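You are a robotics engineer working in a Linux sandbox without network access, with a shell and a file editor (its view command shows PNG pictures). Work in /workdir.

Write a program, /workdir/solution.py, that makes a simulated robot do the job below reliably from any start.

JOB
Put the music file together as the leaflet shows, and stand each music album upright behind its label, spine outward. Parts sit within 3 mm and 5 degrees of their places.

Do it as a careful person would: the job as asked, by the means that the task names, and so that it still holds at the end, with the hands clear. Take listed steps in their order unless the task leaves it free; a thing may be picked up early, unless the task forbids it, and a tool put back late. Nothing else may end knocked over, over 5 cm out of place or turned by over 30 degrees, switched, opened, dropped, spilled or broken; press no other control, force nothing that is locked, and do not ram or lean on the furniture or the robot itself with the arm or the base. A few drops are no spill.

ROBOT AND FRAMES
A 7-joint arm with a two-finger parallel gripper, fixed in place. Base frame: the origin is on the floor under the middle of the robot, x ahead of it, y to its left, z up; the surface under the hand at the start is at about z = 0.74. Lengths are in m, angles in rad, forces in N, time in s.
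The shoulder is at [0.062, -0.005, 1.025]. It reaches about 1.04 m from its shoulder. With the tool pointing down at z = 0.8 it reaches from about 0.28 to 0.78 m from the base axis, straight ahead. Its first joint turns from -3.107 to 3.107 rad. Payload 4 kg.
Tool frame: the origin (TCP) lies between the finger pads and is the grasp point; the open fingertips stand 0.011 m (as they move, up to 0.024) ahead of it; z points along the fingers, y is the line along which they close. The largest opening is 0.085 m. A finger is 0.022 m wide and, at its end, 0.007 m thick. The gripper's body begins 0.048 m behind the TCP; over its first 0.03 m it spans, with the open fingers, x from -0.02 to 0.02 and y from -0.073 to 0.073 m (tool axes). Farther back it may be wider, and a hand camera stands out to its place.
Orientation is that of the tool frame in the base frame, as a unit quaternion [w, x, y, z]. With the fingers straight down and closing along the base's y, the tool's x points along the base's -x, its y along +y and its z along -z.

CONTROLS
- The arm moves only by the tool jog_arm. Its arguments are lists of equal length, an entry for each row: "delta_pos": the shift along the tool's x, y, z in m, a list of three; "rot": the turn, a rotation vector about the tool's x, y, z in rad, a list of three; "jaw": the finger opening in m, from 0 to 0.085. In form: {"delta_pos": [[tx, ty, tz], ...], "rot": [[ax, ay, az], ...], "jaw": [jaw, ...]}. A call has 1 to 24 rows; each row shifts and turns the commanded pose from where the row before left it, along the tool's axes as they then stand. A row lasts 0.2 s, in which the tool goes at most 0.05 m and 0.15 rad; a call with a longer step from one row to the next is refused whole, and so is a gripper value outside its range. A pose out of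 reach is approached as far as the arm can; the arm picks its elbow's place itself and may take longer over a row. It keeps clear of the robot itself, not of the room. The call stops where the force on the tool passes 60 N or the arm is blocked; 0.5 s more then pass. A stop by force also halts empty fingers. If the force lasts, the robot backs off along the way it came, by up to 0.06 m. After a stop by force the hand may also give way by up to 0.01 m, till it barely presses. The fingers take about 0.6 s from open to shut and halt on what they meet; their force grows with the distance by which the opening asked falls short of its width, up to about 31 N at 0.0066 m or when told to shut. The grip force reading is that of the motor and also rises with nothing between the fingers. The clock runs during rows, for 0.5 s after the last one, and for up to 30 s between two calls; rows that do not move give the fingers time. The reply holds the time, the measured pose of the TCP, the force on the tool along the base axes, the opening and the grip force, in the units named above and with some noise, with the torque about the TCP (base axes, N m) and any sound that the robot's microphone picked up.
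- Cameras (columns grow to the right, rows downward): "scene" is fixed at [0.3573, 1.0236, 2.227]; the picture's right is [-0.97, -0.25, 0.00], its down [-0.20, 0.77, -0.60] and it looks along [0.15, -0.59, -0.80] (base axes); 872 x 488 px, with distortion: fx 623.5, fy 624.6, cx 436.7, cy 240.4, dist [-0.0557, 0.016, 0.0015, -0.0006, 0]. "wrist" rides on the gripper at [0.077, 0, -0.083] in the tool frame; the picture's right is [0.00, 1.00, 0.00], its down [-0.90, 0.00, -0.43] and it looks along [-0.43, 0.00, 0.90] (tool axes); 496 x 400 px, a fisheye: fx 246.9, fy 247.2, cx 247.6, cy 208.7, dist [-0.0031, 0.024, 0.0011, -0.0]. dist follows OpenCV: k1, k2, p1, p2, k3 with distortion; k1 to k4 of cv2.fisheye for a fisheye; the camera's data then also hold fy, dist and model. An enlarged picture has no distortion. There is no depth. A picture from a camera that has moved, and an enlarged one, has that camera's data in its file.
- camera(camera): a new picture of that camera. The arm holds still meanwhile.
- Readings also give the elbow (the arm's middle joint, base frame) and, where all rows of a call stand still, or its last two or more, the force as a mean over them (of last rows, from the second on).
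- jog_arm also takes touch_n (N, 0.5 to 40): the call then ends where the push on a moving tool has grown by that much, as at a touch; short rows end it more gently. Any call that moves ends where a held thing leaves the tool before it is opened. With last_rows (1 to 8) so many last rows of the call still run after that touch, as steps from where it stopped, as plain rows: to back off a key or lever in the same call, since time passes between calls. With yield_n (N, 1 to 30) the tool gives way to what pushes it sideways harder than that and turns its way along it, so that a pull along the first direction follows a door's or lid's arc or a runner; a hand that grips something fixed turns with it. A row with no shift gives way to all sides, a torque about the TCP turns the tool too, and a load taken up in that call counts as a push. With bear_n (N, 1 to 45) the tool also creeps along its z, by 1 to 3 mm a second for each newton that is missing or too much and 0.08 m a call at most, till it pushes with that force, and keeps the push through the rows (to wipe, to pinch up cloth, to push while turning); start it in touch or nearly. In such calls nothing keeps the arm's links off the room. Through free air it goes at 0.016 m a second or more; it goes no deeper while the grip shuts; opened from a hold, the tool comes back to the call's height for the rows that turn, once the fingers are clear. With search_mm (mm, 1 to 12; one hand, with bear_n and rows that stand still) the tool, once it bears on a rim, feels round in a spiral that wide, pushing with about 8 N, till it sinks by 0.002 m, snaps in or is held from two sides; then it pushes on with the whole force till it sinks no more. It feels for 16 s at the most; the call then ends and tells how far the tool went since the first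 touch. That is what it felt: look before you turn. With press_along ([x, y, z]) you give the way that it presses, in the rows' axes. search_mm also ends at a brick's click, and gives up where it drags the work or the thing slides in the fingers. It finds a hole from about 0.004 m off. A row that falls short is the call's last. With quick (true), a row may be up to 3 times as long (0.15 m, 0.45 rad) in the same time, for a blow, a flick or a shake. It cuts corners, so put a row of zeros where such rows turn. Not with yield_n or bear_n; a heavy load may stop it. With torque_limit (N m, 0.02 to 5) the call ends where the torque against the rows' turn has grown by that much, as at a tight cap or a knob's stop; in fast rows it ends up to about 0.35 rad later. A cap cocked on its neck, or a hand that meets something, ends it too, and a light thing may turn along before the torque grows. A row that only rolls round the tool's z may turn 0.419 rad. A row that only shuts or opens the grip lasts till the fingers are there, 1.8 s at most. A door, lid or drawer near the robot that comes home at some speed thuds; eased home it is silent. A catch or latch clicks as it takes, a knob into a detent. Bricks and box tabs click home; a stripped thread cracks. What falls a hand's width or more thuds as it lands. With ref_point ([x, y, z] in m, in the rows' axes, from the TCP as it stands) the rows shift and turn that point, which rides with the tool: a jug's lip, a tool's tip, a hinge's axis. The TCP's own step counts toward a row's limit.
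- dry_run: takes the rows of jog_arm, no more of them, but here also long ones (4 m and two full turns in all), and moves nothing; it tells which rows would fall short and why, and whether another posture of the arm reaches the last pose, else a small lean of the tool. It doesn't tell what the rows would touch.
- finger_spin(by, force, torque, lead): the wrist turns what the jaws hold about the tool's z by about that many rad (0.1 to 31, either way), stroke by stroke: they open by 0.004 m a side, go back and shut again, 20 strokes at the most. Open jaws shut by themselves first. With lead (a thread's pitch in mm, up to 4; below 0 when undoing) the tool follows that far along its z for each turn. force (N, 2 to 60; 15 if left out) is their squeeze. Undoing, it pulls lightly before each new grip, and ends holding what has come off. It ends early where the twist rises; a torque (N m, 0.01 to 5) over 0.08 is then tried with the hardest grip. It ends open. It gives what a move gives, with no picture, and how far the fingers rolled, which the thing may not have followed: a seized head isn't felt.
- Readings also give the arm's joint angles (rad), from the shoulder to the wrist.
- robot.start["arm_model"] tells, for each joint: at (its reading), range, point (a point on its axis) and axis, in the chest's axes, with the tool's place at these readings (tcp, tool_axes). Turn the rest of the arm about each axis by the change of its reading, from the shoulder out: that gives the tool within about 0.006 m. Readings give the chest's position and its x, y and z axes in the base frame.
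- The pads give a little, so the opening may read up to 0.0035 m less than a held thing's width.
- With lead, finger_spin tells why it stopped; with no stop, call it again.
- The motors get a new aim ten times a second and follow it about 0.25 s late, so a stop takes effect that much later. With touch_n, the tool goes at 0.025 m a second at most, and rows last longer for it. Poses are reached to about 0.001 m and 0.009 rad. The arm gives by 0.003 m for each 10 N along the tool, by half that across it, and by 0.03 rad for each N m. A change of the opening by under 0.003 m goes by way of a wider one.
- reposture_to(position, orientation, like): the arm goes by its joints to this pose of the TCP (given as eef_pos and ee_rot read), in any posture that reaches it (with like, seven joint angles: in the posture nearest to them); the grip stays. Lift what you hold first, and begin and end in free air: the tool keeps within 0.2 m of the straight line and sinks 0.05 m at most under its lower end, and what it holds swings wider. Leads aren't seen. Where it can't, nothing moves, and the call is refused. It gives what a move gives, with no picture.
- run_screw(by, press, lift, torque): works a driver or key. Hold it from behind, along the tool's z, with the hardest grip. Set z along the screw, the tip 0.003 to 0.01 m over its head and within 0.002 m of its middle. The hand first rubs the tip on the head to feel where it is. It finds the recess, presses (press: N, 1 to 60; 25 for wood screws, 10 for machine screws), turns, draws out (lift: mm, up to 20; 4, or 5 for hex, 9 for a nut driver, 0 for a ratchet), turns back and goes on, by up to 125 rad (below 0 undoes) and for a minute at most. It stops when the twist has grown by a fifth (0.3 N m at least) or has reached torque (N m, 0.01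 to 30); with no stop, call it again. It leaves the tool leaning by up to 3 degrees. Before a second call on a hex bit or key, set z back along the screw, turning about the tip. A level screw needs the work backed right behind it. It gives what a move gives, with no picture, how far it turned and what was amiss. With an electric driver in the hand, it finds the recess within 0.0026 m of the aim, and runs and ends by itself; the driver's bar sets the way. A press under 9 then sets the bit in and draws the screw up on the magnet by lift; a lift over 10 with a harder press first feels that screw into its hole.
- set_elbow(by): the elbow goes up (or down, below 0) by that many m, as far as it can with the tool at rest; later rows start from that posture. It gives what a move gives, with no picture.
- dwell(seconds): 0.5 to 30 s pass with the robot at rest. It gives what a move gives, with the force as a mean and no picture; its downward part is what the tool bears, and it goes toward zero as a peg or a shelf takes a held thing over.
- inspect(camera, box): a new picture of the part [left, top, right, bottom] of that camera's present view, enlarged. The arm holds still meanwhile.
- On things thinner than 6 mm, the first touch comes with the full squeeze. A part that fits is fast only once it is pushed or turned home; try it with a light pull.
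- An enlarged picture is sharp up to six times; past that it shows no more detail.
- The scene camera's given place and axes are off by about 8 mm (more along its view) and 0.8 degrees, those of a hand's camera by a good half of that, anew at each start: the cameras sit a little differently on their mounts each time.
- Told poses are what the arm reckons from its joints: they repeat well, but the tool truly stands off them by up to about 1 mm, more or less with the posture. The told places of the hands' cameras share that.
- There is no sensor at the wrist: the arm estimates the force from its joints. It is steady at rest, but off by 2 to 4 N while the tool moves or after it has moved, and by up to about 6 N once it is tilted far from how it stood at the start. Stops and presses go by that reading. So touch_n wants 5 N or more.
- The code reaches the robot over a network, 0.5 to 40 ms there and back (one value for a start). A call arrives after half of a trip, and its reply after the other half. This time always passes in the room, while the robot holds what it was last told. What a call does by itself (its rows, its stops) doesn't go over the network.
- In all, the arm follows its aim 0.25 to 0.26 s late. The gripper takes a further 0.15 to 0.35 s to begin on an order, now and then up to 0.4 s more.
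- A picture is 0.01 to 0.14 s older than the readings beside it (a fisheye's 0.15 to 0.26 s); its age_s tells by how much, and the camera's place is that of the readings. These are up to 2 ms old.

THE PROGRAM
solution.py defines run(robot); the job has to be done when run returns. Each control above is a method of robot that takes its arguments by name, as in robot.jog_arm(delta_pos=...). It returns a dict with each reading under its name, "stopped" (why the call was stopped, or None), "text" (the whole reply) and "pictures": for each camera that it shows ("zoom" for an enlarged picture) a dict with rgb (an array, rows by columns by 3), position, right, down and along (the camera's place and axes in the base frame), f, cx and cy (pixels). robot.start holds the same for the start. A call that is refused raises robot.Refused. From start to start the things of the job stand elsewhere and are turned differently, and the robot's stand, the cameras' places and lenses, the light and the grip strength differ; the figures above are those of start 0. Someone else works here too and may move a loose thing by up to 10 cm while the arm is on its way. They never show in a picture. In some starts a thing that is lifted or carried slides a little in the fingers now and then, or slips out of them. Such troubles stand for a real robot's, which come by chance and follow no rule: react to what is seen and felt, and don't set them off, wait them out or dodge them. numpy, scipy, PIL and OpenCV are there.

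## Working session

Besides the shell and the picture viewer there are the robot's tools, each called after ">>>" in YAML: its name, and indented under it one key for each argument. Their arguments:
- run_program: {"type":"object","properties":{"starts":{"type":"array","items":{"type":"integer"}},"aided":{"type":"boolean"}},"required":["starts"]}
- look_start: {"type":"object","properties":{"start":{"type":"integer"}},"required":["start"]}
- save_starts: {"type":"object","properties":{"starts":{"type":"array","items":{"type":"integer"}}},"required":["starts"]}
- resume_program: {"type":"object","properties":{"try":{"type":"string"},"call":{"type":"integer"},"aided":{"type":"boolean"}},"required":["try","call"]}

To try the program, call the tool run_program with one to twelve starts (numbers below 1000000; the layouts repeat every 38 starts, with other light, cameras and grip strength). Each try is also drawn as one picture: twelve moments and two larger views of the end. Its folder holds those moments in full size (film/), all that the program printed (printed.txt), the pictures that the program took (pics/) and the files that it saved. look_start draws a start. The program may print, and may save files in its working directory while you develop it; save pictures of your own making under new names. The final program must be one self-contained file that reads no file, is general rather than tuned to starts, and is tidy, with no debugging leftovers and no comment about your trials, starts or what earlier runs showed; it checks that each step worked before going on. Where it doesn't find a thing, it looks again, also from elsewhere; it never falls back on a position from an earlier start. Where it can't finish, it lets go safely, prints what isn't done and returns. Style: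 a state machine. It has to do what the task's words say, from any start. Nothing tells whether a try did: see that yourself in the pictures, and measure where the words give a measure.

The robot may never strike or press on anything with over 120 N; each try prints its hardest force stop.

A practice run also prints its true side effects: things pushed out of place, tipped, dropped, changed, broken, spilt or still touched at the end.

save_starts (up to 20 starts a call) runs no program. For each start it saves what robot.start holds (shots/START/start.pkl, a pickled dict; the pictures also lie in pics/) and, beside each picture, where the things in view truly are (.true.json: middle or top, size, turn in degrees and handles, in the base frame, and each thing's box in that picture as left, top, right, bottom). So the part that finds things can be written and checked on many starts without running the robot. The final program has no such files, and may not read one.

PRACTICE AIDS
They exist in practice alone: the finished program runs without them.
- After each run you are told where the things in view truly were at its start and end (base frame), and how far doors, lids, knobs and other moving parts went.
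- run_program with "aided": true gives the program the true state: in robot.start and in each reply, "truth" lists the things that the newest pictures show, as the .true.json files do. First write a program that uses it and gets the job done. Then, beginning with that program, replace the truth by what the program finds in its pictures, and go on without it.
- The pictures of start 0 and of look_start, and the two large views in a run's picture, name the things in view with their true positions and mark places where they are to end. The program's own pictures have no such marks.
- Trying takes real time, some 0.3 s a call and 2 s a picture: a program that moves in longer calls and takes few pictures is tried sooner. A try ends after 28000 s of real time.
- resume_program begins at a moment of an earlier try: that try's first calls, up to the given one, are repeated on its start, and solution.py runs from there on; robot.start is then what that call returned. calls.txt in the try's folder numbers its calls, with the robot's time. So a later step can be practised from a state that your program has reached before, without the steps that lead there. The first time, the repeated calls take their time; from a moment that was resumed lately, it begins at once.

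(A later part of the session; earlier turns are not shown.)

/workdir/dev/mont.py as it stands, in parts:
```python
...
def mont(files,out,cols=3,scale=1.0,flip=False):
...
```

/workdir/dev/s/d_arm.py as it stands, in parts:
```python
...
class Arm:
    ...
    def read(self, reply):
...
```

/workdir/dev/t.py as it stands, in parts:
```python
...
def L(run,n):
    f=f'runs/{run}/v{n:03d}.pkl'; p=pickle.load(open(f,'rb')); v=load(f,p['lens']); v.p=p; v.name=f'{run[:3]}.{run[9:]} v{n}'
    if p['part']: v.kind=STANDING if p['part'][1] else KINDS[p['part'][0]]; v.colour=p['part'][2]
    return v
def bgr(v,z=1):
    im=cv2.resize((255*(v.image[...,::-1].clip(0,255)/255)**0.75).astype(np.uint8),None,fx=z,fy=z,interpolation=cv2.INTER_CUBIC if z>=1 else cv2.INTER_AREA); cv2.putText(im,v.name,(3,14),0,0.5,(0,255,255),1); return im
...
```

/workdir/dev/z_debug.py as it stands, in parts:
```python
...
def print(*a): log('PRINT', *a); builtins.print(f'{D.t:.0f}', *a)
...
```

```bash
cd /workdir; sed -n 331,700p dev/s/e_job.py; cat dev/z_debug.py; cat dev/t.py; cat dev/sub.py
```

```text
        orders = []
        for x, y, turn in ((-40, 0, 0), (-20, 70, 0), (-20, -70, 0), (-60, 0, 30), (-60, 0, -30)):
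            stand = self.file @ shift(x, y) @ yaw(turn)
            self.travel(stand @ shift(z=330) @ pointing(45))
            view = self.eye.close(apply(stand, [(220, -160, 0), (220, 160, 0), (400, 0, 250)]))
            order = read_order(view, self.file @ shift(100, 0, 160))
            if order and order in orders:
                break
            orders.append(order)
        else:
            raise Unseen("the leaflet cannot be read")
        side = 90 if self.file[1, 3] > -1 else -90
        places = list(zip(order, COMPARTMENTS))
        self.parts = (
            [Part(MIRROR, "copper", shift(82.8, 0, FILE_FLOOR) @ yaw(side))]
            + [Part(WALL, "pink", shift(1.5, y, FILE_FLOOR)) for y in DIVIDER_SLOTS]
            + [Part(TAG, colour, shift(-84.9, y, 48) @ yaw(90)) for colour, y in places]
            + [Part(LYING, colour, shift(1.4, y, FILE_FLOOR)) for colour, y in places])
        return State.SURVEY

    # ---- finding the parts

    def survey(self):
        """Look over the table on both sides of the file for the parts whose places are unknown."""
        x, aside, z = ((-50, 0, 320), (-90, 50, 370), (-10, -50, 350))[self.surveys % 3]
        self.surveys += 1
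        views, front = [], []
        for y in (320, 200, -200, -320) if self.surveys == 1 else (340, 200, 0, -200, -340):
            self.travel(self.file @ shift(x, y + aside, z) @ pointing(5), jaw=85)
            views.append(self.eye.close(apply(self.file, [(-190, y - 200, 40), (110, y + 200, 130)])))
            front.append(self.eye.close(apply(self.file, [(-200, y - 130, 50), (-110, y + 130, 50)])))
        missing = [part for part in self.parts if part.pose is None]
        scans = {}
        for part in sorted(missing, key=lambda part: -part.kind.shape.size.prod()):
            kind = part.kind
            if (kind, part.colour) not in scans:
                if kind is TAG:
                    grid = shift(-170, 0, HOLDER_FLOOR) @ yaw(90), front, (480, 110), np.arange(-30, 31, 6), 1
                else:
                    grid = shift(-20, 0, HOLDER_FLOOR), views, (220, 540), np.arange(-20, 21, 1.5), 1.5
                scans[kind, part.colour] = Scan(kind.shape, self.file @ grid[0], *grid[1:], part.paint())
            pose, score = scans[kind, part.colour].best(self.solids() + [(FILE, self.file)])
            if score > (0.11 if kind is TAG else 0.27):
                part.pose = pose
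        return State.CHOOSE

    def choose(self):
        """The next part: the leaflet's order of kinds, and among albums the outermost first."""
        left = [part for part in self.parts if not part.done]
        if not left:
            self.part = None
            return State.REVIEW
        peers = [part for part in left if part.kind.name == left[0].kind.name]
        seen = [part for part in peers if part.pose is not None]
        if not seen:
            self.part = peers[0]
            raise Unseen("it is nowhere to be seen")
        self.part = max(seen, key=lambda part: (part.kind is STANDING, distance(part.pose, self.file)))
        return State.LOCATE

    def locate(self):
        """Measure the part from above, and once more just before the fingers go round it."""
        part = self.part
        over = part.kind.shape.size[2] - part.kind.grip_at[1]
        back = -70 if part.kind is TAG else 0
        self.travel(shift(z=over + 105) @ self.grasp_pose(part) @ shift(x=back), jaw=self.gap(part))
        self.measure(part, (22, 14))
        self.arm.move(self.arm.reachable(shift(z=over + 36) @ self.grasp_pose(part)))
        self.measure(part, (3, 3))
        if not self.in_file(part.pose):
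            part.home = part.pose
        return State.GRASP

    # ---- handling a part

    def grasp(self):
        arm, part = self.arm, self.part
        goal = self.grasp_pose(part)
        over = part.kind.shape.size[2] - part.kind.grip_at[1]
        arm.move(arm.reachable(shift(z=over + 28) @ goal), goal, step=20, touch=14)
        arm.grip(0)
        if not -3 < arm.opening - part.kind.shape.size[1] < 2 or arm.opening < 1.2:
            raise Blocked("the fingers have not closed on it")
        arm.holding = True
        error = untwist(inv(part.pose) @ goal @ inv(arm.pose) @ part.pose) * (1, 0, 1, 0, 1, 0)
        self.held = inv(goal) @ part.pose @ twist(error)
        if part.kind.cue is plate_cue:
            self.find_far_corner()
        arm.rise(goal[2, 3] + part.kind.sunk + 8, step=8)
        try:
            self.require_hold()
        except Slid:
            self.lower(lambda height: shift(z=height) @ part.pose, 0)
            arm.grip(self.gap(part))
            raise
        return State.STAND_UP if part.kind is LYING else State.CARRY

    def tip_hand(self, place, leans):
        """Lean the hand through these angles within the arm's own plane, above a place."""
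        arm = self.arm
        x, y, _ = place[:3, 3] - arm.shoulder
        spot = (shift(*arm.shoulder[:2], self.file[2, 3] + 360)
                @ yaw(np.degrees(np.arctan2(y, x))) @ shift(x=585))
        arm.rise(spot[2, 3], step=20, rest=0)
        arm.move(arm.reachable(spot @ pointing(leans[0])), rest=0)
        for lean in leans:
            arm.swing(arm.reachable(spot @ pointing(lean)))

    def stand_up(self):
        """Turn a lying album upright and stand it in the book block, to be gripped at its head."""
        arm, part = self.arm, self.part
        lean = np.degrees(np.arccos(-arm.aim[2, 2]))
        self.album_slots.append(part.pose @ shift(x=-30))
        upright = self.held @ UPEND
        roomy = [slot for slot in self.album_slots
                 if arm.stretch(slot @ shift(z=110) @ inv(upright)) > 300]
        slot = roomy[-1] if roomy else self.album_slots[0]
        self.tip_hand(slot, (lean, lean + 45, lean + 90))
        part.kind, part.home, self.held = STANDING, slot, upright
        self.bring(shift(z=235) @ slot, shift(z=100) @ slot)
        self.set_down(slot)
        arm.move(arm.aim @ shift(z=-35), step=15, rest=0)
        self.tip_hand(slot, (lean + 90, lean + 45, 20))
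        return State.LOCATE

    def carry(self):
        """Bring the part high over the file, and look at both."""
        arm, part = self.arm, self.part
        height = part.kind.carried
        self.lift()
        for _ in range(3):
            back = {TAG: -25, STANDING: -90}.get(part.kind, -30)
            above = self.file @ shift(back, 0, height - part.goal[2, 3]) @ part.goal
            arm.move(arm.reachable(above @ inv(self.held)), step=35)
            if self.track_file([self.look_at_file()]) < 8:
                break
        self.require_hold()
        return State.INSERT

    def hover(self, pose):
        """Hold the part just over its slot and take the last look at both."""
        self.bring(pose, step=25)
        if self.track_file([self.look_at_file()]) > 8:
            raise Blocked("the file has moved")
        self.check_hold()

    def insert(self):
        arm, part = self.arm, self.part
        {MIRROR: self.insert_panel, WALL: self.insert_divider, TAG: self.insert_label,
         STANDING: self.insert_album}[part.kind](part.goal)
        arm.grip(part.kind.release)
        part.pose = self.file @ part.goal
        arm.rise(part.pose[2, 3] + part.kind.shape.size[2] + 32, step=15, rest=0)
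        return State.CHECK

    def insert_panel(self, goal):
        """Tilt one corner into its rail, then the other, and slide the panel down."""
        def path(height, corner=77.5, tilt=0.0, back=0.0):
            for lean in np.arange(0, 12, 0.25):
                pose = (self.file @ shift(82.8 - back, 0, 137) @ pitch(-lean) @ yaw(heading(goal))
                        @ shift(corner, 0, height - 137) @ pitch(tilt) @ shift(x=-77.5))
                if self.arm.stretch(pose @ inv(self.held)) < Arm.FARTHEST + 5:
                    break
            return pose

        self.hover(path(155, 75.5, 5.5, 15))
        across = self.file[:3, 0]
        self.bring(path(150, 75.5, 5.5))
        self.enter(lambda height: path(height, 75.5, 5.5), 142, 130, across)
        self.bring(path(130, 78, 5.5), path(133, 78.5, 3.5), step=2)
        self.enter(lambda height: path(height, 78.5, 3.5), 133, 121, across)
        self.bring(path(122), step=2, turn=1.2)
        self.bring(*map(path, (105, 85, 60)), touch=14)
        self.seat(path, FILE_FLOOR)

    def insert_divider(self, goal):
        """Tilt the front corner between the front ribs, then level it into the rear ones."""
        def path(height, corner=-77.0, tilt=0.0):
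            return self.file @ shift(corner, goal[1, 3], height) @ pitch(-tilt) @ shift(x=78.5)

        self.hover(path(110, -85, 8))
        across = self.file[:3, 1]
        self.bring(path(101, -82, 8), path(95, -74.7, 8), step=20)
        self.enter(lambda height: path(height, -74.7, 8), 90, 77, across, 0.7 * self.file[:3, 0])
        self.bring(path(72), step=2, turn=1.7)
        self.enter(path, 66, 52, across)
        self.seat(path, FILE_FLOOR)

    def insert_label(self, goal):
        """Lay the label against the front wall and slide it down its pocket."""
        def path(height, back=0.0):
            return self.file @ shift(-84.3 - back, goal[1, 3], height) @ yaw(90)

        self.hover(path(97, 8))
        self.bring(path(84, 3), path(83.5), step=4)
        self.enter(lambda height: path(min(height, 83.5)), 83, 72, self.file[:3, 1])
        clear_of_wall = 113 - inv(self.held)[2, 3]
        self.bring(path(max(52, clear_of_wall), 0.6), step=10)

    def insert_album(self, goal):
        def path(height):
            return self.file @ shift(z=height - FILE_FLOOR) @ goal

        self.arm.move(self.arm.reachable(shift(x=-12) @ path(STANDING.carried) @ inv(self.held)), rest=0)
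        self.bring(shift(x=-12) @ path(185), path(158), step=25)
        self.seat(path, FILE_FLOOR)

    # ---- checking and mending

    def view_from_both_sides(self, part):
        views = []
        back, lean = (130, 38) if part.kind is STANDING else (44, 20)
        for side in (-55, 55):
            x, y, z = apply(part.goal, (0, side, part.kind.shape.size[2] + 95))
            goal = self.file @ shift(x - back - 15 * (part.troubles % 3), y, z) @ pointing(lean)
            self.arm.rise(goal[2, 3], rest=0)
            self.arm.move(self.arm.reachable(goal))
            views.append(self.look_at_file())
        self.track_file(views)
        return views

    def verify(self, part, views):
        """Measure a part in the file. It is done if it sits in its place."""
        shape, goal = part.kind.shape, self.file @ part.goal
        solids = self.solids(but=part)
        scans = [Scan(shape, goal @ shift(z=dz), views, (4, 14), (-2, -1, 0, 1, 2), 0.75,
                      part.paint(), solids) for dz in (0, 3, 7, 12, 18, 26)]
        guess, _ = max((scan.best() for scan in scans), key=lambda found: found[1])
        pose, support = fit(shape, guess, views, (2, 2, 2, 0, 0.5, 1), radii=(1.0, 0.8), solids=solids)
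        part.done = False
        if support < 0.5:
            raise Unseen("it does not show in its place")
        part.pose = pose
        along, across, up = abs((inv(goal) @ pose)[:3, 3])
        part.done = along < 3 and across < 4.5 and up < 3

    def check(self):
        self.verify(self.part, self.view_from_both_sides(self.part))
        if not self.part.done:
            raise Blocked("it does not sit in its place")
        return State.CHOOSE

    def review(self):
        """Look over the albums once more, since one may have nudged another."""
        self.reviews += 1
        albums = sorted((part for part in self.parts if part.kind is STANDING),
                        key=lambda part: abs(part.goal[1, 3]))
        views = self.view_from_both_sides(albums[0])
        for self.part in albums:
            self.verify(self.part, views)
        self.part = None
        settled = all(part.done for part in albums)
        return State.FINISH if settled or self.reviews > 4 else State.CHOOSE

    def put_back(self):
        """Stand the held part in its holder again, to grip it afresh."""
        arm, part = self.arm, self.part
        self.lift()
        height = self.file[2, 3] + part.kind.carried - part.home[2, 3]
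        arm.move(arm.reachable(shift(z=height) @ part.home @ inv(self.held)), step=35)
        self.check_hold()
        self.set_down(part.home)
        return State.WITHDRAW

    def withdraw(self):
        """Open the fingers and take the hand up and clear."""
        arm, part = self.arm, self.part
        arm.grip(max(arm.opening, part.kind.release))
        if arm.level():
            arm.move(arm.aim @ shift(z=-35), step=15, rest=0)
            self.tip_hand(arm.aim, (90, 45, 20))
        arm.rise(arm.aim[2, 3] + 60, step=15)
        if part.troubles > self.MOST_TROUBLES:
            return State.FINISH
        return State.LOCATE if part.pose is not None else State.CHOOSE

    def finish(self):
        """Let go, take the hand clear and tell what is not done."""
        left = [part.name() for part in self.parts if not part.done]
        if not self.parts:
            print("Not done: the file or its leaflet was not found, so nothing was put together.")
        else:
            print("Not done: " + ", ".join(left) if left else "The music file is complete.")
        if self.arm.holding:
            self.arm.grip(self.part.kind.gap)
        self.arm.rise(self.file[2, 3] + TRAVEL_HEIGHT + 60, step=25)
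        return State.DONE


def run(robot):
    Job(robot).run()


# ================================================================ DEV WRAPPER (not part of the final program)
import pickle, builtins, traceback
np.set_printoptions(precision=1, suppress=True, linewidth=220)
class D: n = 0; t = 0; truth = []; job = None; last = {}; stop_after = None; until = None
def log(*a):
    with open('log.txt', 'a') as f: builtins.print(f'{D.t:5.0f}', *a, file=f)
def print(*a): log('PRINT', *a); builtins.print(f'{D.t:.0f}', *a)
NAMES = {'mirror panel': 'mirror panel', 'divider': 'file divider', 'label': 'file label', 'album': 'music album'}
def terr(name, shape, pose):
    c = apply(pose, (0, 0, shape.size[2] / 2)); L = [t for t in D.truth if t['name'] == name]
    if not L: return ''
    t = min(L, key=lambda t: norm(np.multiply(t['centre'], 1e3) - c))
    return f"err {c - np.multiply(t['centre'], 1e3)} tyaw {t['yaw']} tilt {t['tilt']}"
def perr(part, pose=None): return terr(NAMES[part.kind.name], part.kind.shape, part.pose if pose is None else pose)
def pz(P): return np.r_[P[:3, 3], heading(P)]
def wrap(cls, name, after=None, before=None):
    f = getattr(cls, name) if cls else globals()[name]
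    def g(*a, **k):
        if before: before(*a, **k)
        r = f(*a, **k)
        if after: after(r, *a, **k)
        return r
    setattr(cls, name, g) if cls else globals().__setitem__(name, g)
def note(reply):
    D.t = reply.get('t', D.t)
    if reply.get('truth'): D.truth = reply['truth']
    for l in reply.get('text', '').split('\n'):
        if 'heard' in l: log('   SOUND', l[:120])
class Spy:
    def __init__(s, r): s.r = r; s.start = r.start; s.Refused = r.Refused
    def __getattr__(s, n):
        def f(**k):
            try: o = getattr(s.r, n)(**k)
            except s.r.Refused as e: log('   REFUSED', n, str(e)[:200]); raise
            note(o)
            if o['stopped']: log('   STOP', n, o['stopped'].split(';')[0][:110], 'F', o.get('contact_force'))
            if 'short' in o['text']: log('   SHORT', o['text'][:200])
            if n == 'reposture_to' and abs(np.subtract(o['joint angles'], k['like'])).max() > 0.3: log('   POSTURE', np.round(k['like'], 2).tolist(), o['joint angles'])
            return o
        return f
def saved(v, eye, picture):
    D.n += 1; j = D.job
    pickle.dump(dict(pic=picture, w=eye.arm.opening / 1e3, lens=eye.lens.copy(), balance=eye.balance, truth=D.truth,
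        file=j and j.file, held=j and j.held, part=j and j.part and (j.part.kind.name, j.part.kind is STANDING, j.part.colour, j.part.pose),
        parts=j and [(p.kind.name, p.kind is STANDING, p.colour, p.goal, p.pose, p.done) for p in j.parts], homes=j and [p.home for p in j.parts], slots=j and j.album_slots, extra=j and getattr(j, 'faces', None)), open(f'v{D.n:03d}.pkl', 'wb'))
wrap(Eye, 'view', saved)
wrap(Scan, 'best', lambda r, *a, **k: D.last.__setitem__('scan', max(round(r[1], 2), D.last.get('scan', 0))) or D.last.setdefault('scans', []).append(round(r[1], 2)))
wrap(None, 'fit', lambda r, *a, **k: D.last.setdefault('fit', []).append(round(float(r[1]), 2)))
wrap(Job, 'look_in_hand', lambda r, j, drops: log('   sag', f'v{D.n}', np.round([drops[r[1].argmax()], r[1].max()], 2).tolist()))
wrap(None, 'read_order', lambda r, *a, **k: log('   order', f'v{D.n}', r))
wrap(None, 'calibrate', lambda r, v, p, lens: log('   cal', np.round(lens, 2).tolist(), pz(r[0]), round(r[1], 2), terr('music file', FILE, r[0]), take()))
def take():
    s = f"v{D.n} scan {D.last.get('scan')} fit {D.last.get('fit')}"; D.last.clear(); return s
wrap(Job, 'measure', lambda r, j, p, *a: log('   measure', take(), pz(p.pose), perr(p)))
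wrap(Job, 'track_file', lambda r, j, v: log('   file', take(), pz(j.file), terr('music file', FILE, j.file)))
wrap(Job, 'check_hold', lambda r, j: log('   hold', take(), 'grip', inv(j.held)[:3, 3], perr(j.part, j.arm.aim @ j.held)))
wrap(Job, 'verify', lambda r, j, p, v: log('   verify', p.name(), take(), untwist(inv(j.file @ p.goal) @ p.pose), p.done, perr(p)))
wrap(Job, 'react', lambda r, j, s, t: log('   REACT', take(), '->', r.name))
def surveyed(r, j):
    log('   scores', f'v{D.n}', D.last.get('scans')); D.last.clear()
    for p in j.parts:
        if not p.done: log('     ', p.name(), None if p.pose is None else (pz(inv(j.file) @ p.pose), perr(p)))
    if D.stop_after == 'survey': raise SystemExit
wrap(Job, 'survey', surveyed)
_feel = Job.feel_down
def feel(j, path, start, end, *a, **k):
    D.forces = []
    try:
        for h in _feel(j, path, start, end, *a, **k): D.forces.append(f'BEAR@{h:.0f}'); yield h
    finally: log('   feel', start, ' '.join(D.forces[-26:])); D.forces = None
Job.feel_down = feel; D.forces = None
wrap(Job, 'bring', lambda r, j, *a, **k: D.forces is not None and D.forces.append(f'{j.arm.force[2]:.1f}'))
wrap(Job, 'lower', lambda r, j, *a: log('   lower', round(r, 1), 'F', j.arm.force))
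for _s in State:
    if _s is not State.DONE: wrap(Job, _s.name.lower(), before=lambda j, _s=_s: log(_s.name, j.part.name() if j.part else '', j.arm.joints, take() if D.last else ''))
RESUME = []
def restore(robot):
    def when(e): return [float(l.split()[1]) for l in open(f'/workdir/runs/{e[0]}/calls.txt') if l.split()[0] == str(e[1])][0]
    run, call, view, state, *more = min(RESUME, key=lambda e: abs(when(e) - robot.start['t']))
    start = pickle.load(open(f"/workdir/shots/{run.split('start')[1].split('_')[0]}/start.pkl", 'rb'))
    spy = Spy(robot); spy.start = {**start, **{k: v for k, v in robot.start.items() if k != 'pictures'}}
    job = Job(spy); D.job = job; note(robot.start)
    p = pickle.load(open(f'/workdir/runs/{run}/v{view:03d}.pkl', 'rb'))
    job.eye.lens[:], job.eye.balance, job.file = p['lens'], p['balance'], p['file']
    K = {'mirror panel': MIRROR, 'divider': WALL, 'label': TAG, 'album': LYING}
    job.parts = [Part(STANDING if q[1] else K[q[0]], q[2], q[3], q[4], q[4], q[5]) for q in p['parts']]
    for q, h in zip(job.parts, p.get('homes') or []): q.home = h
    job.album_slots = p.get('slots') or [q.pose @ shift(x=-30) for q in job.parts if q.kind is LYING][:1]
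    if p['part']: job.part = [q for q in job.parts if q.kind.name == p['part'][0] and q.colour == p['part'][2] and (q.pose is p['part'][3] or (q.pose is not None and p['part'][3] is not None and np.allclose(q.pose, p['part'][3])))][0]
    job.held, job.surveys = p['held'], 1
    job.arm.holding = bool(robot.start['grip_force'] > 15 and 1.2 < job.arm.opening < 17); job.arm.jaw = 0 if job.arm.holding else round(job.arm.opening)
    return job, State[state], more
def run(robot):
    D.job = None
    if RESUME: job, state, more = restore(robot)
    else: job, state, more = Job(Spy(robot)), State.FIND_FILE, ()
    D.job = job
    try:
        for f in more: f(job)
        while state is not State.DONE:
            try: state = getattr(job, state.name.lower())()
            except Trouble as trouble: state = job.react(state, trouble)
            if D.until and D.until(job, state): break
    except SystemExit: pass
    except Exception: print(traceback.format_exc()[-900:])
    for t in D.truth: log('END', t['name'], t['centre'], t['yaw'], t['tilt'])
import pickle,glob,time,sys,os
os.chdir('/workdir')
for f in sorted(glob.glob('dev/s/[a-c]_*.py')): exec(compile(open(f).read(),f,'exec'),globals()) if 0 else None
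exec(compile(''.join(open(f).read() for f in sorted(glob.glob('dev/s/[a-e]_*.py'))),'sol','exec'),globals())
sys.path.insert(0,'dev'); from mont import mont
np.set_printoptions(precision=2,suppress=True,linewidth=200)
def load(f,lens):
    p=pickle.load(open(f if f.endswith('.pkl') else f+'.pkl','rb')); v=View(p['pic'],p['w']*1e3,lens,p.get('balance',np.ones(3))); v.truth=p['truth']; v.name=f; return v
def tr(v,name): return [t for t in v.truth if t['name']==name]
def overlay(v,items,z=2,solids=()):
    im=cv2.resize(v.image[...,::-1].clip(0,255).astype(np.uint8),None,fx=z,fy=z,interpolation=cv2.INTER_CUBIC)
    for sh,P in items:
        X=apply(P,sh.points); ok=v.shows(X,[(sh,P),*solids])
        for u,o in zip(v.project(X),ok):
            if abs(u).max()<5000: cv2.circle(im,(int(u[0]*z+z/2),int(u[1]*z+z/2)),1,(0,255,255) if o else (255,0,0),-1)
    cv2.putText(im,v.name[-14:],(3,14),0,0.5,(0,255,255),1)
    return im
def pz(P): return np.r_[P[:3,3],heading(P)]
KINDS={'mirror panel':MIRROR,'divider':WALL,'label':TAG,'album':LYING}
def L(run,n):
    f=f'runs/{run}/v{n:03d}.pkl'; p=pickle.load(open(f,'rb')); v=load(f,p['lens']); v.p=p; v.name=f'{run[:3]}.{run[9:]} v{n}'
    if p['part']: v.kind=STANDING if p['part'][1] else KINDS[p['part'][0]]; v.colour=p['part'][2]
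    return v
def bgr(v,z=1):
    im=cv2.resize((255*(v.image[...,::-1].clip(0,255)/255)**0.75).astype(np.uint8),None,fx=z,fy=z,interpolation=cv2.INTER_CUBIC if z>=1 else cv2.INTER_AREA); cv2.putText(im,v.name,(3,14),0,0.5,(0,255,255),1); return im
def marks(v,pts,z=1,im=None,col=(0,255,255)):
    im=bgr(v,z) if im is None else im
    for u in v.project(np.array(pts)): 
        if abs(u).max()<5000: cv2.circle(im,(int(u[0]*z+z/2),int(u[1]*z+z/2)),2,col,-1)
    return im
def sub(p,pairs):
    p='/workdir/dev/'+p; s=open(p).read()
    for a,b in pairs:
        if isinstance(a,tuple):
            assert s.count(a[0])==1,(a[0],s.count(a[0])); i=s.index(a[0]); j=s.index(a[1],i); s=s[:i]+b+s[j:]
        else:
            assert s.count(a)==1,(a,s.count(a)); s=s.replace(a,b)
    open(p,'w').write(s)
```

View /workdir/start0/pics/000_scene.png

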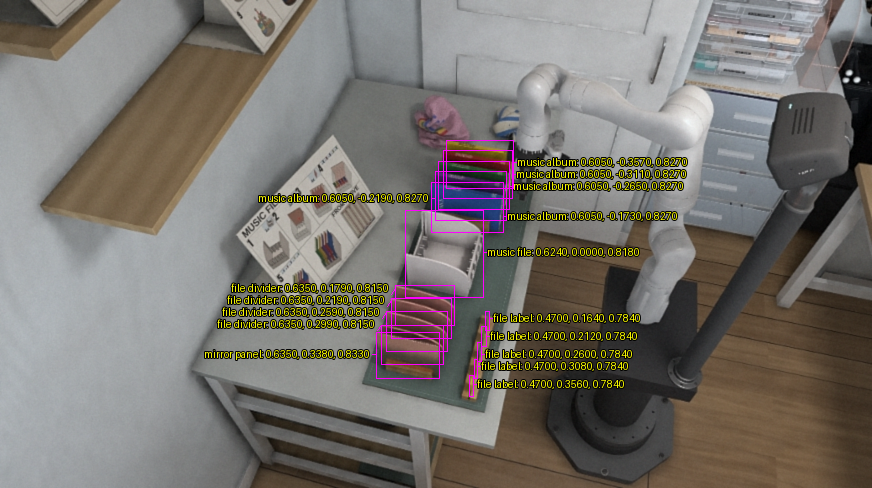

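```bash
cd /workdir; ls runs | tr '\n' ' '; cat dev/x/r1.py; cat dev/x/r2.py; cat dev/t19.py; cat dev/sl.sh; cat dev/mont.py; nproc; python3 dev/t19.py 019 | head -70
```

```text
002_start1 004_start0 005_start0 006_start0 007_start0 008_start0 009_start0 010_start0 011_start0 012_start0 013_start0 014_start1 014_start14 014_start19 014_start2 014_start3 014_start31 014_start4 014_start5 014_start7 014_start9 015_start14 015_start19 015_start3 016_start14 016_start19 016_start7 017_start0 018_start14 018_start19 018_start31 018_start4 018_start40 018_start41 018_start42 018_start43 018_start44 018_start5 018_start7 018_start9 019_start46 019_start48 019_start49 019_start50 019_start51 019_start53 019_start54 019_start55 019_start56 019_start58 019_start59 019_start60 021_start46 022_start58 023_start55 024_start48 def deep(job): object.__setattr__(TAG, 'grip_at', (0, 44)); D.until = lambda j, s: s.name in ('CHOOSE', 'WITHDRAW', 'PUT_BACK')
def short(job):
    arm = job.arm; part = job.part; print('pose', pz(arm.pose), arm.stretch(arm.pose), arm.joints, arm.shoulder)
    x, y, z = apply(part.goal, (0, 55, 305)); goal = job.file @ shift(x - 130, y, z) @ pointing(38)
    for g in (arm.reachable(goal), shift(z=40) @ arm.pose):
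        r = untwist(inv(arm.pose) @ g); print(pz(g), arm.stretch(g), arm.robot.dry_run(delta_pos=[(r[:3] / 1e3).tolist()], rot=[np.radians(r[3:]).tolist()], jaw=[0.019])['text'][:600])
    print(job.arm.robot.start['text'][:700]); raise SystemExit
RESUME = [('019_start46', 417, 109, 'GRASP', deep), ('019_start58', 441, 117, 'GRASP', deep), ('019_start55', 561, 134, 'CHECK', short)]
def look(job):
    arm = job.arm; F = job.file; c = [t for t in D.truth if t['name'] == 'file label']
    job.travel(F @ shift(-170, 60, 130) @ pointing(0), jaw=85); job.eye.close(apply(F, [(-200, 10, 0), (-100, 100, 0)]))
    job.travel(F @ shift(-170, 0, 140) @ pointing(50), jaw=85); job.eye.close(apply(F, [(-85, -60, 40), (-85, 60, 115)]))
    job.travel(F @ shift(-225, 190, 100) @ pointing(50), jaw=85); job.eye.close(apply(F, [(-154, 150, 0), (-154, 230, 70)]))
    job.travel(F @ shift(-120, 190, 100) @ yaw(180) @ pointing(0), jaw=85); job.travel(F @ shift(-20, 190, 100) @ yaw(150) @ pointing(20), jaw=85); job.eye.close(apply(F, [(-154, 150, 0), (-154, 230, 70)]))
    job.travel(F @ shift(-50, 260, 150) @ pointing(10), jaw=85); job.eye.close(apply(F, [(-60, 160, 30), (80, 360, 30)]))
    job.travel(F @ shift(-110, 260, 110) @ pointing(45), jaw=85); job.eye.close(apply(F, [(-60, 160, 30), (80, 360, 30)]))
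    raise SystemExit
RESUME = [('019_start48', 387, 100, 'GRASP', look)]
exec(open('/workdir/dev/t11.py').read().split("if __name__")[0])
for d in sorted(glob.glob(f'runs/{sys.argv[1]}_*')):
    run=d[5:]; out=[]; prev=None
    for t,st,n,sag,cl in held_views(run):
        v=L(run,n); ts,e,tt=true_sag(v); key=(v.kind,v.colour,tuple(v.p['part'][3][:2,3].round(1)))
        if prev and prev[0]==key and abs(ts-prev[1])>2 and st!='STAND_UP' and abs(ts)<70: out.append((t,f'{t}:{st[:3]}:{v.kind.name[:3]}{"S" if v.kind is STANDING else ""}:{ts-prev[1]:+.0f}'))
        if (not prev or prev[0]!=key) and 3<abs(ts)<70: out.append((t,f'{t}:{st[:3]}:{v.kind.name[:3]}:={ts:.0f}'))
        prev=key,ts
    for l in open(f'runs/{run}/log.txt'):
        m=re.match(r' *(\d+) PRINT (\w+) \(\w+ (\w+).*left the fingers',l)
        if m: out.append((int(m[1]),f'{m[1]}:{m[2][:3]}:{m[3][:3]}:OUT'))
    print(run,' '.join(o for _,o in sorted(out)))
#!/bin/bash
# short log: sl.sh DIR from to
awk -v a=${2:-0} -v b=${3:-99999} '$1>=a && $1<=b' /workdir/runs/$1/log.txt | grep -v -E '^ *[0-9]+ (CHOOSE|GRASP|CARRY|INSERT|CHECK)|^ *[0-9]+       ' | sed -E 's/ +/ /g; s/\[ /[/g; s/ \]/]/g; s/scan None //; s/tyaw -?[0-9.]+ //; s/(LOCATE [a-z ]+)\[.*/\1/' | awk '/ sag /{printf "%s %s%s ", $1, $4,$5; s=1; next} {if(s){$1=""}; s=0; print}' | cut -c1-200
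import sys,cv2,numpy as np
def mont(files,out,cols=3,scale=1.0,flip=False):
    ims=[]
    for f in files:
        im=cv2.imread(f) if isinstance(f,str) else f
        if scale!=1: im=cv2.resize(im,None,fx=scale,fy=scale,interpolation=cv2.INTER_CUBIC if scale>1 else cv2.INTER_AREA)
        im=im.copy()
        if isinstance(f,str): cv2.putText(im,f.split('/')[-1][:-4],(3,14),0,0.5,(0,255,255),1)
        ims.append(im)
    H=max(i.shape[0] for i in ims);W=max(i.shape[1] for i in ims)
    rows=(len(ims)+cols-1)//cols
    M=np.zeros((rows*H,cols*W,3),np.uint8)
    for k,i in enumerate(ims): M[k//cols*H:k//cols*H+i.shape[0],k%cols*W:k%cols*W+i.shape[1]]=i
    cv2.imwrite(out,M)
if __name__=='__main__':
    d,out,cols,scale=sys.argv[1:5]
    mont([f'{d}/{n}'+('' if n.endswith('.png') else '.png') for n in sys.argv[5:]],'/workdir/pics/'+out+'.png',int(cols),float(scale))
2
019_start46 559:car:lab:OUT
019_start48 115:GRA:mir:+15 177:car:div:OUT 190:GRA:div:+20 214:CAR:div:+4 510:car:lab:OUT
019_start49 
019_start50 124:CAR:mir:+6 211:PUT:mir:+5
019_start51 563:GRA:lab:=6
019_start53 181:GRA:div:+4 355:GRA:div:+29 568:car:lab:OUT
019_start54 
019_start55 
019_start56 
019_start58 116:GRA:mir:+28 588:car:lab:OUT
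019_start59 
019_start60 124:CAR:mir:+7 240:CAR:div:+5 669:CAR:albS:+7
```

```bash
cd /workdir; ls runs/024_start48 runs/021_start46 | head -60; cat > dev/t21.py <<'E'
exec(open('/workdir/dev/t.py').read())
ims=[bgr(L('024_start48',n),1) for n in (2,3,4,5,6,7)]
print([i.shape for i in ims])
mont([cv2.resize(i,(520,520)) for i in ims],'pics/a.png',3)
E
python3 dev/t21.py; for r in 019_start46 019_start48 019_start53 019_start58 021_start46 022_start58; do grep "END file label" runs/$r/log.txt; echo; done
```

```text
runs/021_start46:
calls.txt
film
film.png
log.txt
pics
printed.txt
solution.py
v001.pkl
v002.pkl

runs/024_start48:
calls.txt
film
film.png
log.txt
pics
printed.txt
solution.py
v001.pkl
v002.pkl
v003.pkl
v004.pkl
v005.pkl
v006.pkl
v007.pkl
[(496, 496, 3), (496, 496, 3), (496, 496, 3), (496, 496, 3), (496, 496, 3), (496, 496, 3)]
  761 END file label [0.489, 0.064, 0.826] -90.0 0
  761 END file label [0.489, 0.032, 0.826] -90.0 0
  761 END file label [0.463, 0.077, 0.771] -90.0 41
  761 END file label [0.489, -0.032, 0.826] -90.0 0
  761 END file label [0.489, -0.064, 0.826] -90.0 0

  773 END file label [0.539, 0.064, 0.826] -90.0 0
  773 END file label [0.539, 0.031, 0.826] -90.0 0
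  773 END file label [0.539, 0.0, 0.826] -90.0 0
  773 END file label [0.539, -0.032, 0.826] -90.0 0
  773 END file label [0.465, 0.053, 0.748] -90.0 90

  849 END file label [0.489, 0.114, 0.826] -90.0 0
  849 END file label [0.489, 0.082, 0.826] -90.0 0
  849 END file label [0.489, 0.05, 0.826] -89.0 0
  849 END file label [0.489, 0.018, 0.826] -90.0 0
  849 END file label [0.469, 0.063, 0.775] -90.0 27

  749 END file label [0.589, 0.014, 0.826] -90.0 0
  749 END file label [0.589, -0.018, 0.826] -90.0 0
  749 END file label [0.564, 0.019, 0.772] -90.0 37
  749 END file label [0.589, -0.083, 0.826] -90.0 0
  749 END file label [0.589, -0.114, 0.826] -90.0 0

  560 END file label [0.489, 0.064, 0.826] -90.0 0
  560 END file label [0.489, 0.032, 0.826] -90.0 0
  560 END file label [0.462, 0.076, 0.771] -90.0 41
  560 END file label [0.489, -0.032, 0.826] -90.0 0
  560 END file label [0.489, -0.064, 0.826] -90.0 0

  589 END file label [0.589, 0.014, 0.826] -90.0 0
  589 END file label [0.589, -0.018, 0.826] -90.0 0
  589 END file label [0.564, 0.016, 0.772] -90.0 38
  589 END file label [0.589, -0.083, 0.826] -90.0 0
  589 END file label [0.589, -0.114, 0.826] -90.0 0
```

View /workdir/pics/a.png

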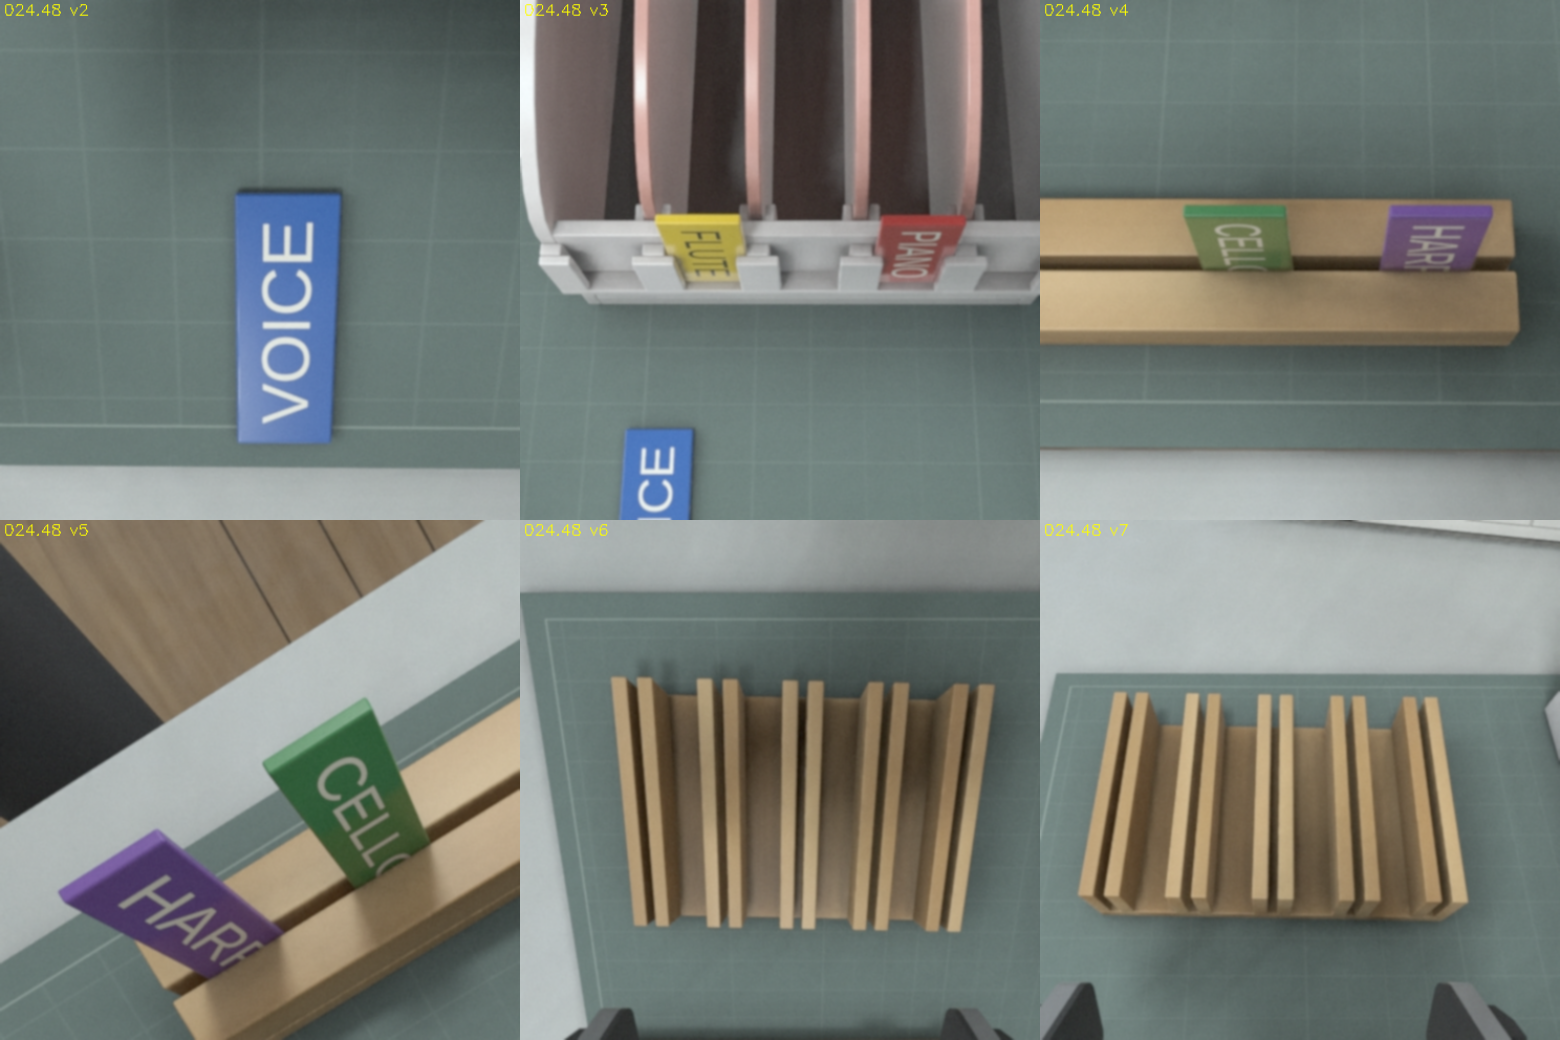

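```bash
cd /workdir; ls runs/024_start48/film runs/019_start50/film; dev/sl.sh 019_start50 95 330 | head -70
```

```text
runs/019_start50/film:
00_0s.png
01_23s.png
02_47s.png
03_78s.png
04_115s.png
05_135s.png
06_160s.png
07_189s.png
08_225s.png
09_282s.png
10_335s.png
11_376s.png

runs/024_start48/film:
00_0s.png
01_30s.png
02_61s.png
03_105s.png
04_132s.png
05_165s.png
06_194s.png
07_244s.png
08_302s.png
09_375s.png
10_465s.png
11_576s.png
 110 measure v21 scan 0.4 fit [0.91] [685.3 336.3 752.2 -0.3] err [0.3 -1.7 -0.8] tilt 1
 111 measure v22 scan 0.38 fit [0.64] [685.3 335.3 752.2 1.2] err [0.3 -2.7 -0.8] tilt 1
116 [6.2,0.39] 118 [-0.42,0.46]  hold v24 fit [0.95] grip [0.8 0.2 128.2] err [-0.4 0.1 -0.] tilt 0
 124 file v25 fit [0.94] [673.4 0.7 746.1 0.] err [-0.6 0.7 -1.4] tilt 0
124 [8.0,0.74]  hold v26 fit [1.0] grip [0.8 0.2 136.2] err [0.7 -1. -1.8] tilt 1
 126 file v27 fit [1.0] [674. 0.1 746.8 -0.] err [0. 0.1 -0.7] tilt 0
126 [0.0,0.7]  hold v28 fit [0.94] grip [0.8 0.3 136.2] err [1. -1.2 -2.1] tilt 6
 135 feel 142 -0.8 -0.7 -0.7 0.0 -0.9 -0.7 0.2
 145 feel 133 0.9 1.0 0.6 0.3 0.3 0.8 1.7
 150 STOP jog_arm stopped in row 2: the force on the tool changed by as much as was asked F [2.2, 1.0, -4.1]
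 150 PRINT insert (copper mirror panel): stopped in row 2: the force on the tool changed by as much as was asked; the commanded pose now lies on the row's line, as far along as the tool got
 150 REACT v28 fit None -> CARRY
 152 file v29 fit [0.96] [673.9 0.2 746.7 0.1] err [-0.1 0.2 -0.8] tilt 0
152 [-0.6,0.76]  hold v30 fit [1.0] grip [0.8 0.2 135.6] err [-0.3 -0.9 -3.6] tilt 1
 154 file v31 fit [0.93] [673.8 0.5 746.4 0.1] err [-0.2 0.5 -1.1] tilt 0
154 [0.2,0.69]  hold v32 fit [0.89] grip [0.8 0.2 135.8] err [-0.6 -0.7 -3.7] tilt 7
 163 feel 142 -0.8 -1.0 -1.0 0.1 0.5 -0.4 -1.2
 174 feel 133 -0.8 -0.8 -0.9 -0.2 -0.0 0.2 0.5
 178 STOP jog_arm stopped in row 2: the force on the tool changed by as much as was asked F [2.2, -0.9, -2.6]
 178 PRINT insert (copper mirror panel): stopped in row 2: the force on the tool changed by as much as was asked; the commanded pose now lies on the row's line, as far along as the tool got
 178 REACT v32 fit None -> CARRY
 181 file v33 fit [0.95] [673.4 -0. 746.8 -0.1] err [-0.6 -0. -0.7] tilt 0
181 [-0.6,0.76]  hold v34 fit [0.94] grip [0.8 0.1 135.2] err [-0.4 -1.4 -2.] tilt 1
 182 file v35 fit [1.0] [673.7 -0.1 746.2 -0.1] err [-0.3 -0.1 -1.3] tilt 0
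182 [-0.0,0.71]  hold v36 fit [0.83] grip [0.8 0.2 135.2] err [-0. -1.1 -2.4] tilt 7
 192 feel 142 0.1 -1.0 -0.8 -0.9 -0.6 -1.6 -0.7
 202 feel 133 -1.1 -0.5 -1.6 -0.6 -0.6 -0.5 0.8
 206 STOP jog_arm stopped in row 2: the force on the tool changed by as much as was asked F [2.0, 0.0, -3.8]
 206 PRINT insert (copper mirror panel): stopped in row 2: the force on the tool changed by as much as was asked; the commanded pose now lies on the row's line, as far along as the tool got
 206 REACT v36 fit None -> PUT_BACK
 206 PUT_BACK copper mirror panel [-0.2 1.1 -0.4 0.3 0.1 1.7 1.6] 
211 [9.2,0.61]  hold v37 fit [0.9] grip [0.7 0.1 144.4] err [-0.7 -0.5 -7.] tilt 1
 221 feel 36 0.4 0.1 -0.1 0.7 0.5 0.9 3.8
 222 lower 21.0 F [2.9 0.4 11.]
222 [-1.6,0.5]  hold v38 fit [1.0] grip [0.7 0.1 143.] err [0.2 0.1 -3.4] tilt 0
 222 PRINT put_back (copper mirror panel): it does not go all the way down
 222 REACT v38 fit None -> PUT_BACK
 222 PUT_BACK copper mirror panel [0.6 0.9 0. 0.9 0.1 1.1 -0.6] 
 225 PRINT put_back (copper mirror panel): the arm fell short
 225 REACT v38 fit None -> PUT_BACK
 225 PUT_BACK copper mirror panel [0.6 0.9 0. 0.5 0.1 1.6 -0.5] 
227 [-0.4,0.62]  hold v39 fit [0.95] grip [0.7 0. 142.6] err [0.3 0.4 -2.4] tilt 0
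236 [0.6,0.51]  hold v40 fit [0.95] grip [0.7 -0. 143.2] err [-0.7 0.4 -8.4] tilt 0
239 [-0.6,0.48]  hold v41 fit [1.0] grip [0.7 0.1 142.6] err [-0.7 0.2 -7.2] tilt 0
242 [-0.2,0.5]  hold v42 fit [1.0] grip [0.7 0.1 142.4] err [-0.7 0.3 -7.6] tilt 0
246 [-0.4,0.47]  hold v43 fit [0.95] grip [0.7 0.1 142.] err [-0.7 0.3 -7.4] tilt 0
249 [0.2,0.51]  hold v44 fit [0.95] grip [0.7 0.1 142.2] err [-0.7 0.3 -8.] tilt 0
 253 feel 36 -2.4 -2.4 -1.8 -1.6 -2.5 0.6 4.2 BEAR@18 4.9 BEAR@18 6.0 BEAR@18 6.2 BEAR@18 6.6 BEAR@18 5.5 BEAR@18
 253 PRINT put_back (copper mirror panel): it does not go into its slot
 253 REACT v44 fit None -> PUT_BACK
 253 PUT_BACK copper mirror panel [0.6 0.9 0. 0.9 0.1 1.1 -0.6] 
257 [-0.2,0.64]  hold v45 fit [0.9] grip [0.7 0.1 142.] err [0.3 1.3 -1.6] tilt 0
266 [0.6,0.49]  hold v46 fit [1.0] grip [0.7 0.1 142.6] err [-0.7 0.4 -8.4] tilt 0
269 [-0.2,0.53]  hold v47 fit [1.0] grip [0.7 0.1 142.4] err [-0.7 0.3 -7.6] tilt 0
272 [-0.4,0.5]  hold v48 fit [1.0] grip [0.7 0.2 142.] err [-0.7 0.2 -7.4] tilt 0
276 [0.4,0.52]  hold v49 fit [1.0] grip [0.7 0.2 142.4] err [-0.7 0.3 -8.2] tilt 0
279 [0.0,0.48]  hold v50 fit [1.0] grip [0.7 0.2 142.4] err [-0.7 0.4 -7.8] tilt 0
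 282 feel 36 0.9 -0.1 0.1 -0.2 0.3 4.3 7.0 BEAR@18 7.2 BEAR@18 6.2 BEAR@18 6.5 BEAR@18 5.7 BEAR@18 5.7 BEAR@18
 282 PRINT put_back (copper mirror panel): it does not go into its slot
 282 REACT v50 fit None -> PUT_BACK
 282 PUT_BACK copper mirror panel [0.6 0.9 0. 0.9 0.1 1.1 -0.6] 
286 [-1.2,0.65]  hold v51 fit [1.0] grip [0.7 0.2 141.2] err [0.3 0.3 -1.6] tilt 0
296 [0.8,0.48]  hold v52 fit [1.0] grip [0.7 0.1 142.] err [-0.7 0.4 -8.6] tilt 0
299 [-0.2,0.51]  hold v53 fit [1.0] grip [0.7 0.1 141.8] err [-0.7 0.4 -7.6] tilt 0
302 [0.6,0.54]  hold v54 fit [1.0] grip [0.7 0.2 142.4] err [-0.7 0.2 -8.4] tilt 0
306 [-0.6,0.55]  hold v55 fit [1.0] grip [0.7 0.2 141.8] err [-0.7 0.3 -7.2] tilt 0
308 [0.2,0.5]  hold v56 fit [0.95] grip [0.7 0.1 142.] err [-1.7 0.4 -8.] tilt 0
 312 feel 36 -0.7 -1.1 -0.9 -0.9 -0.6 2.9 6.2 BEAR@18 5.4 BEAR@18 5.3 BEAR@18 5.4 BEAR@18 6.0 BEAR@18 6.6 BEAR@18
 312 PRINT put_back (copper mirror panel): it does not go into its slot
 312 REACT v56 fit None -> PUT_BACK
```

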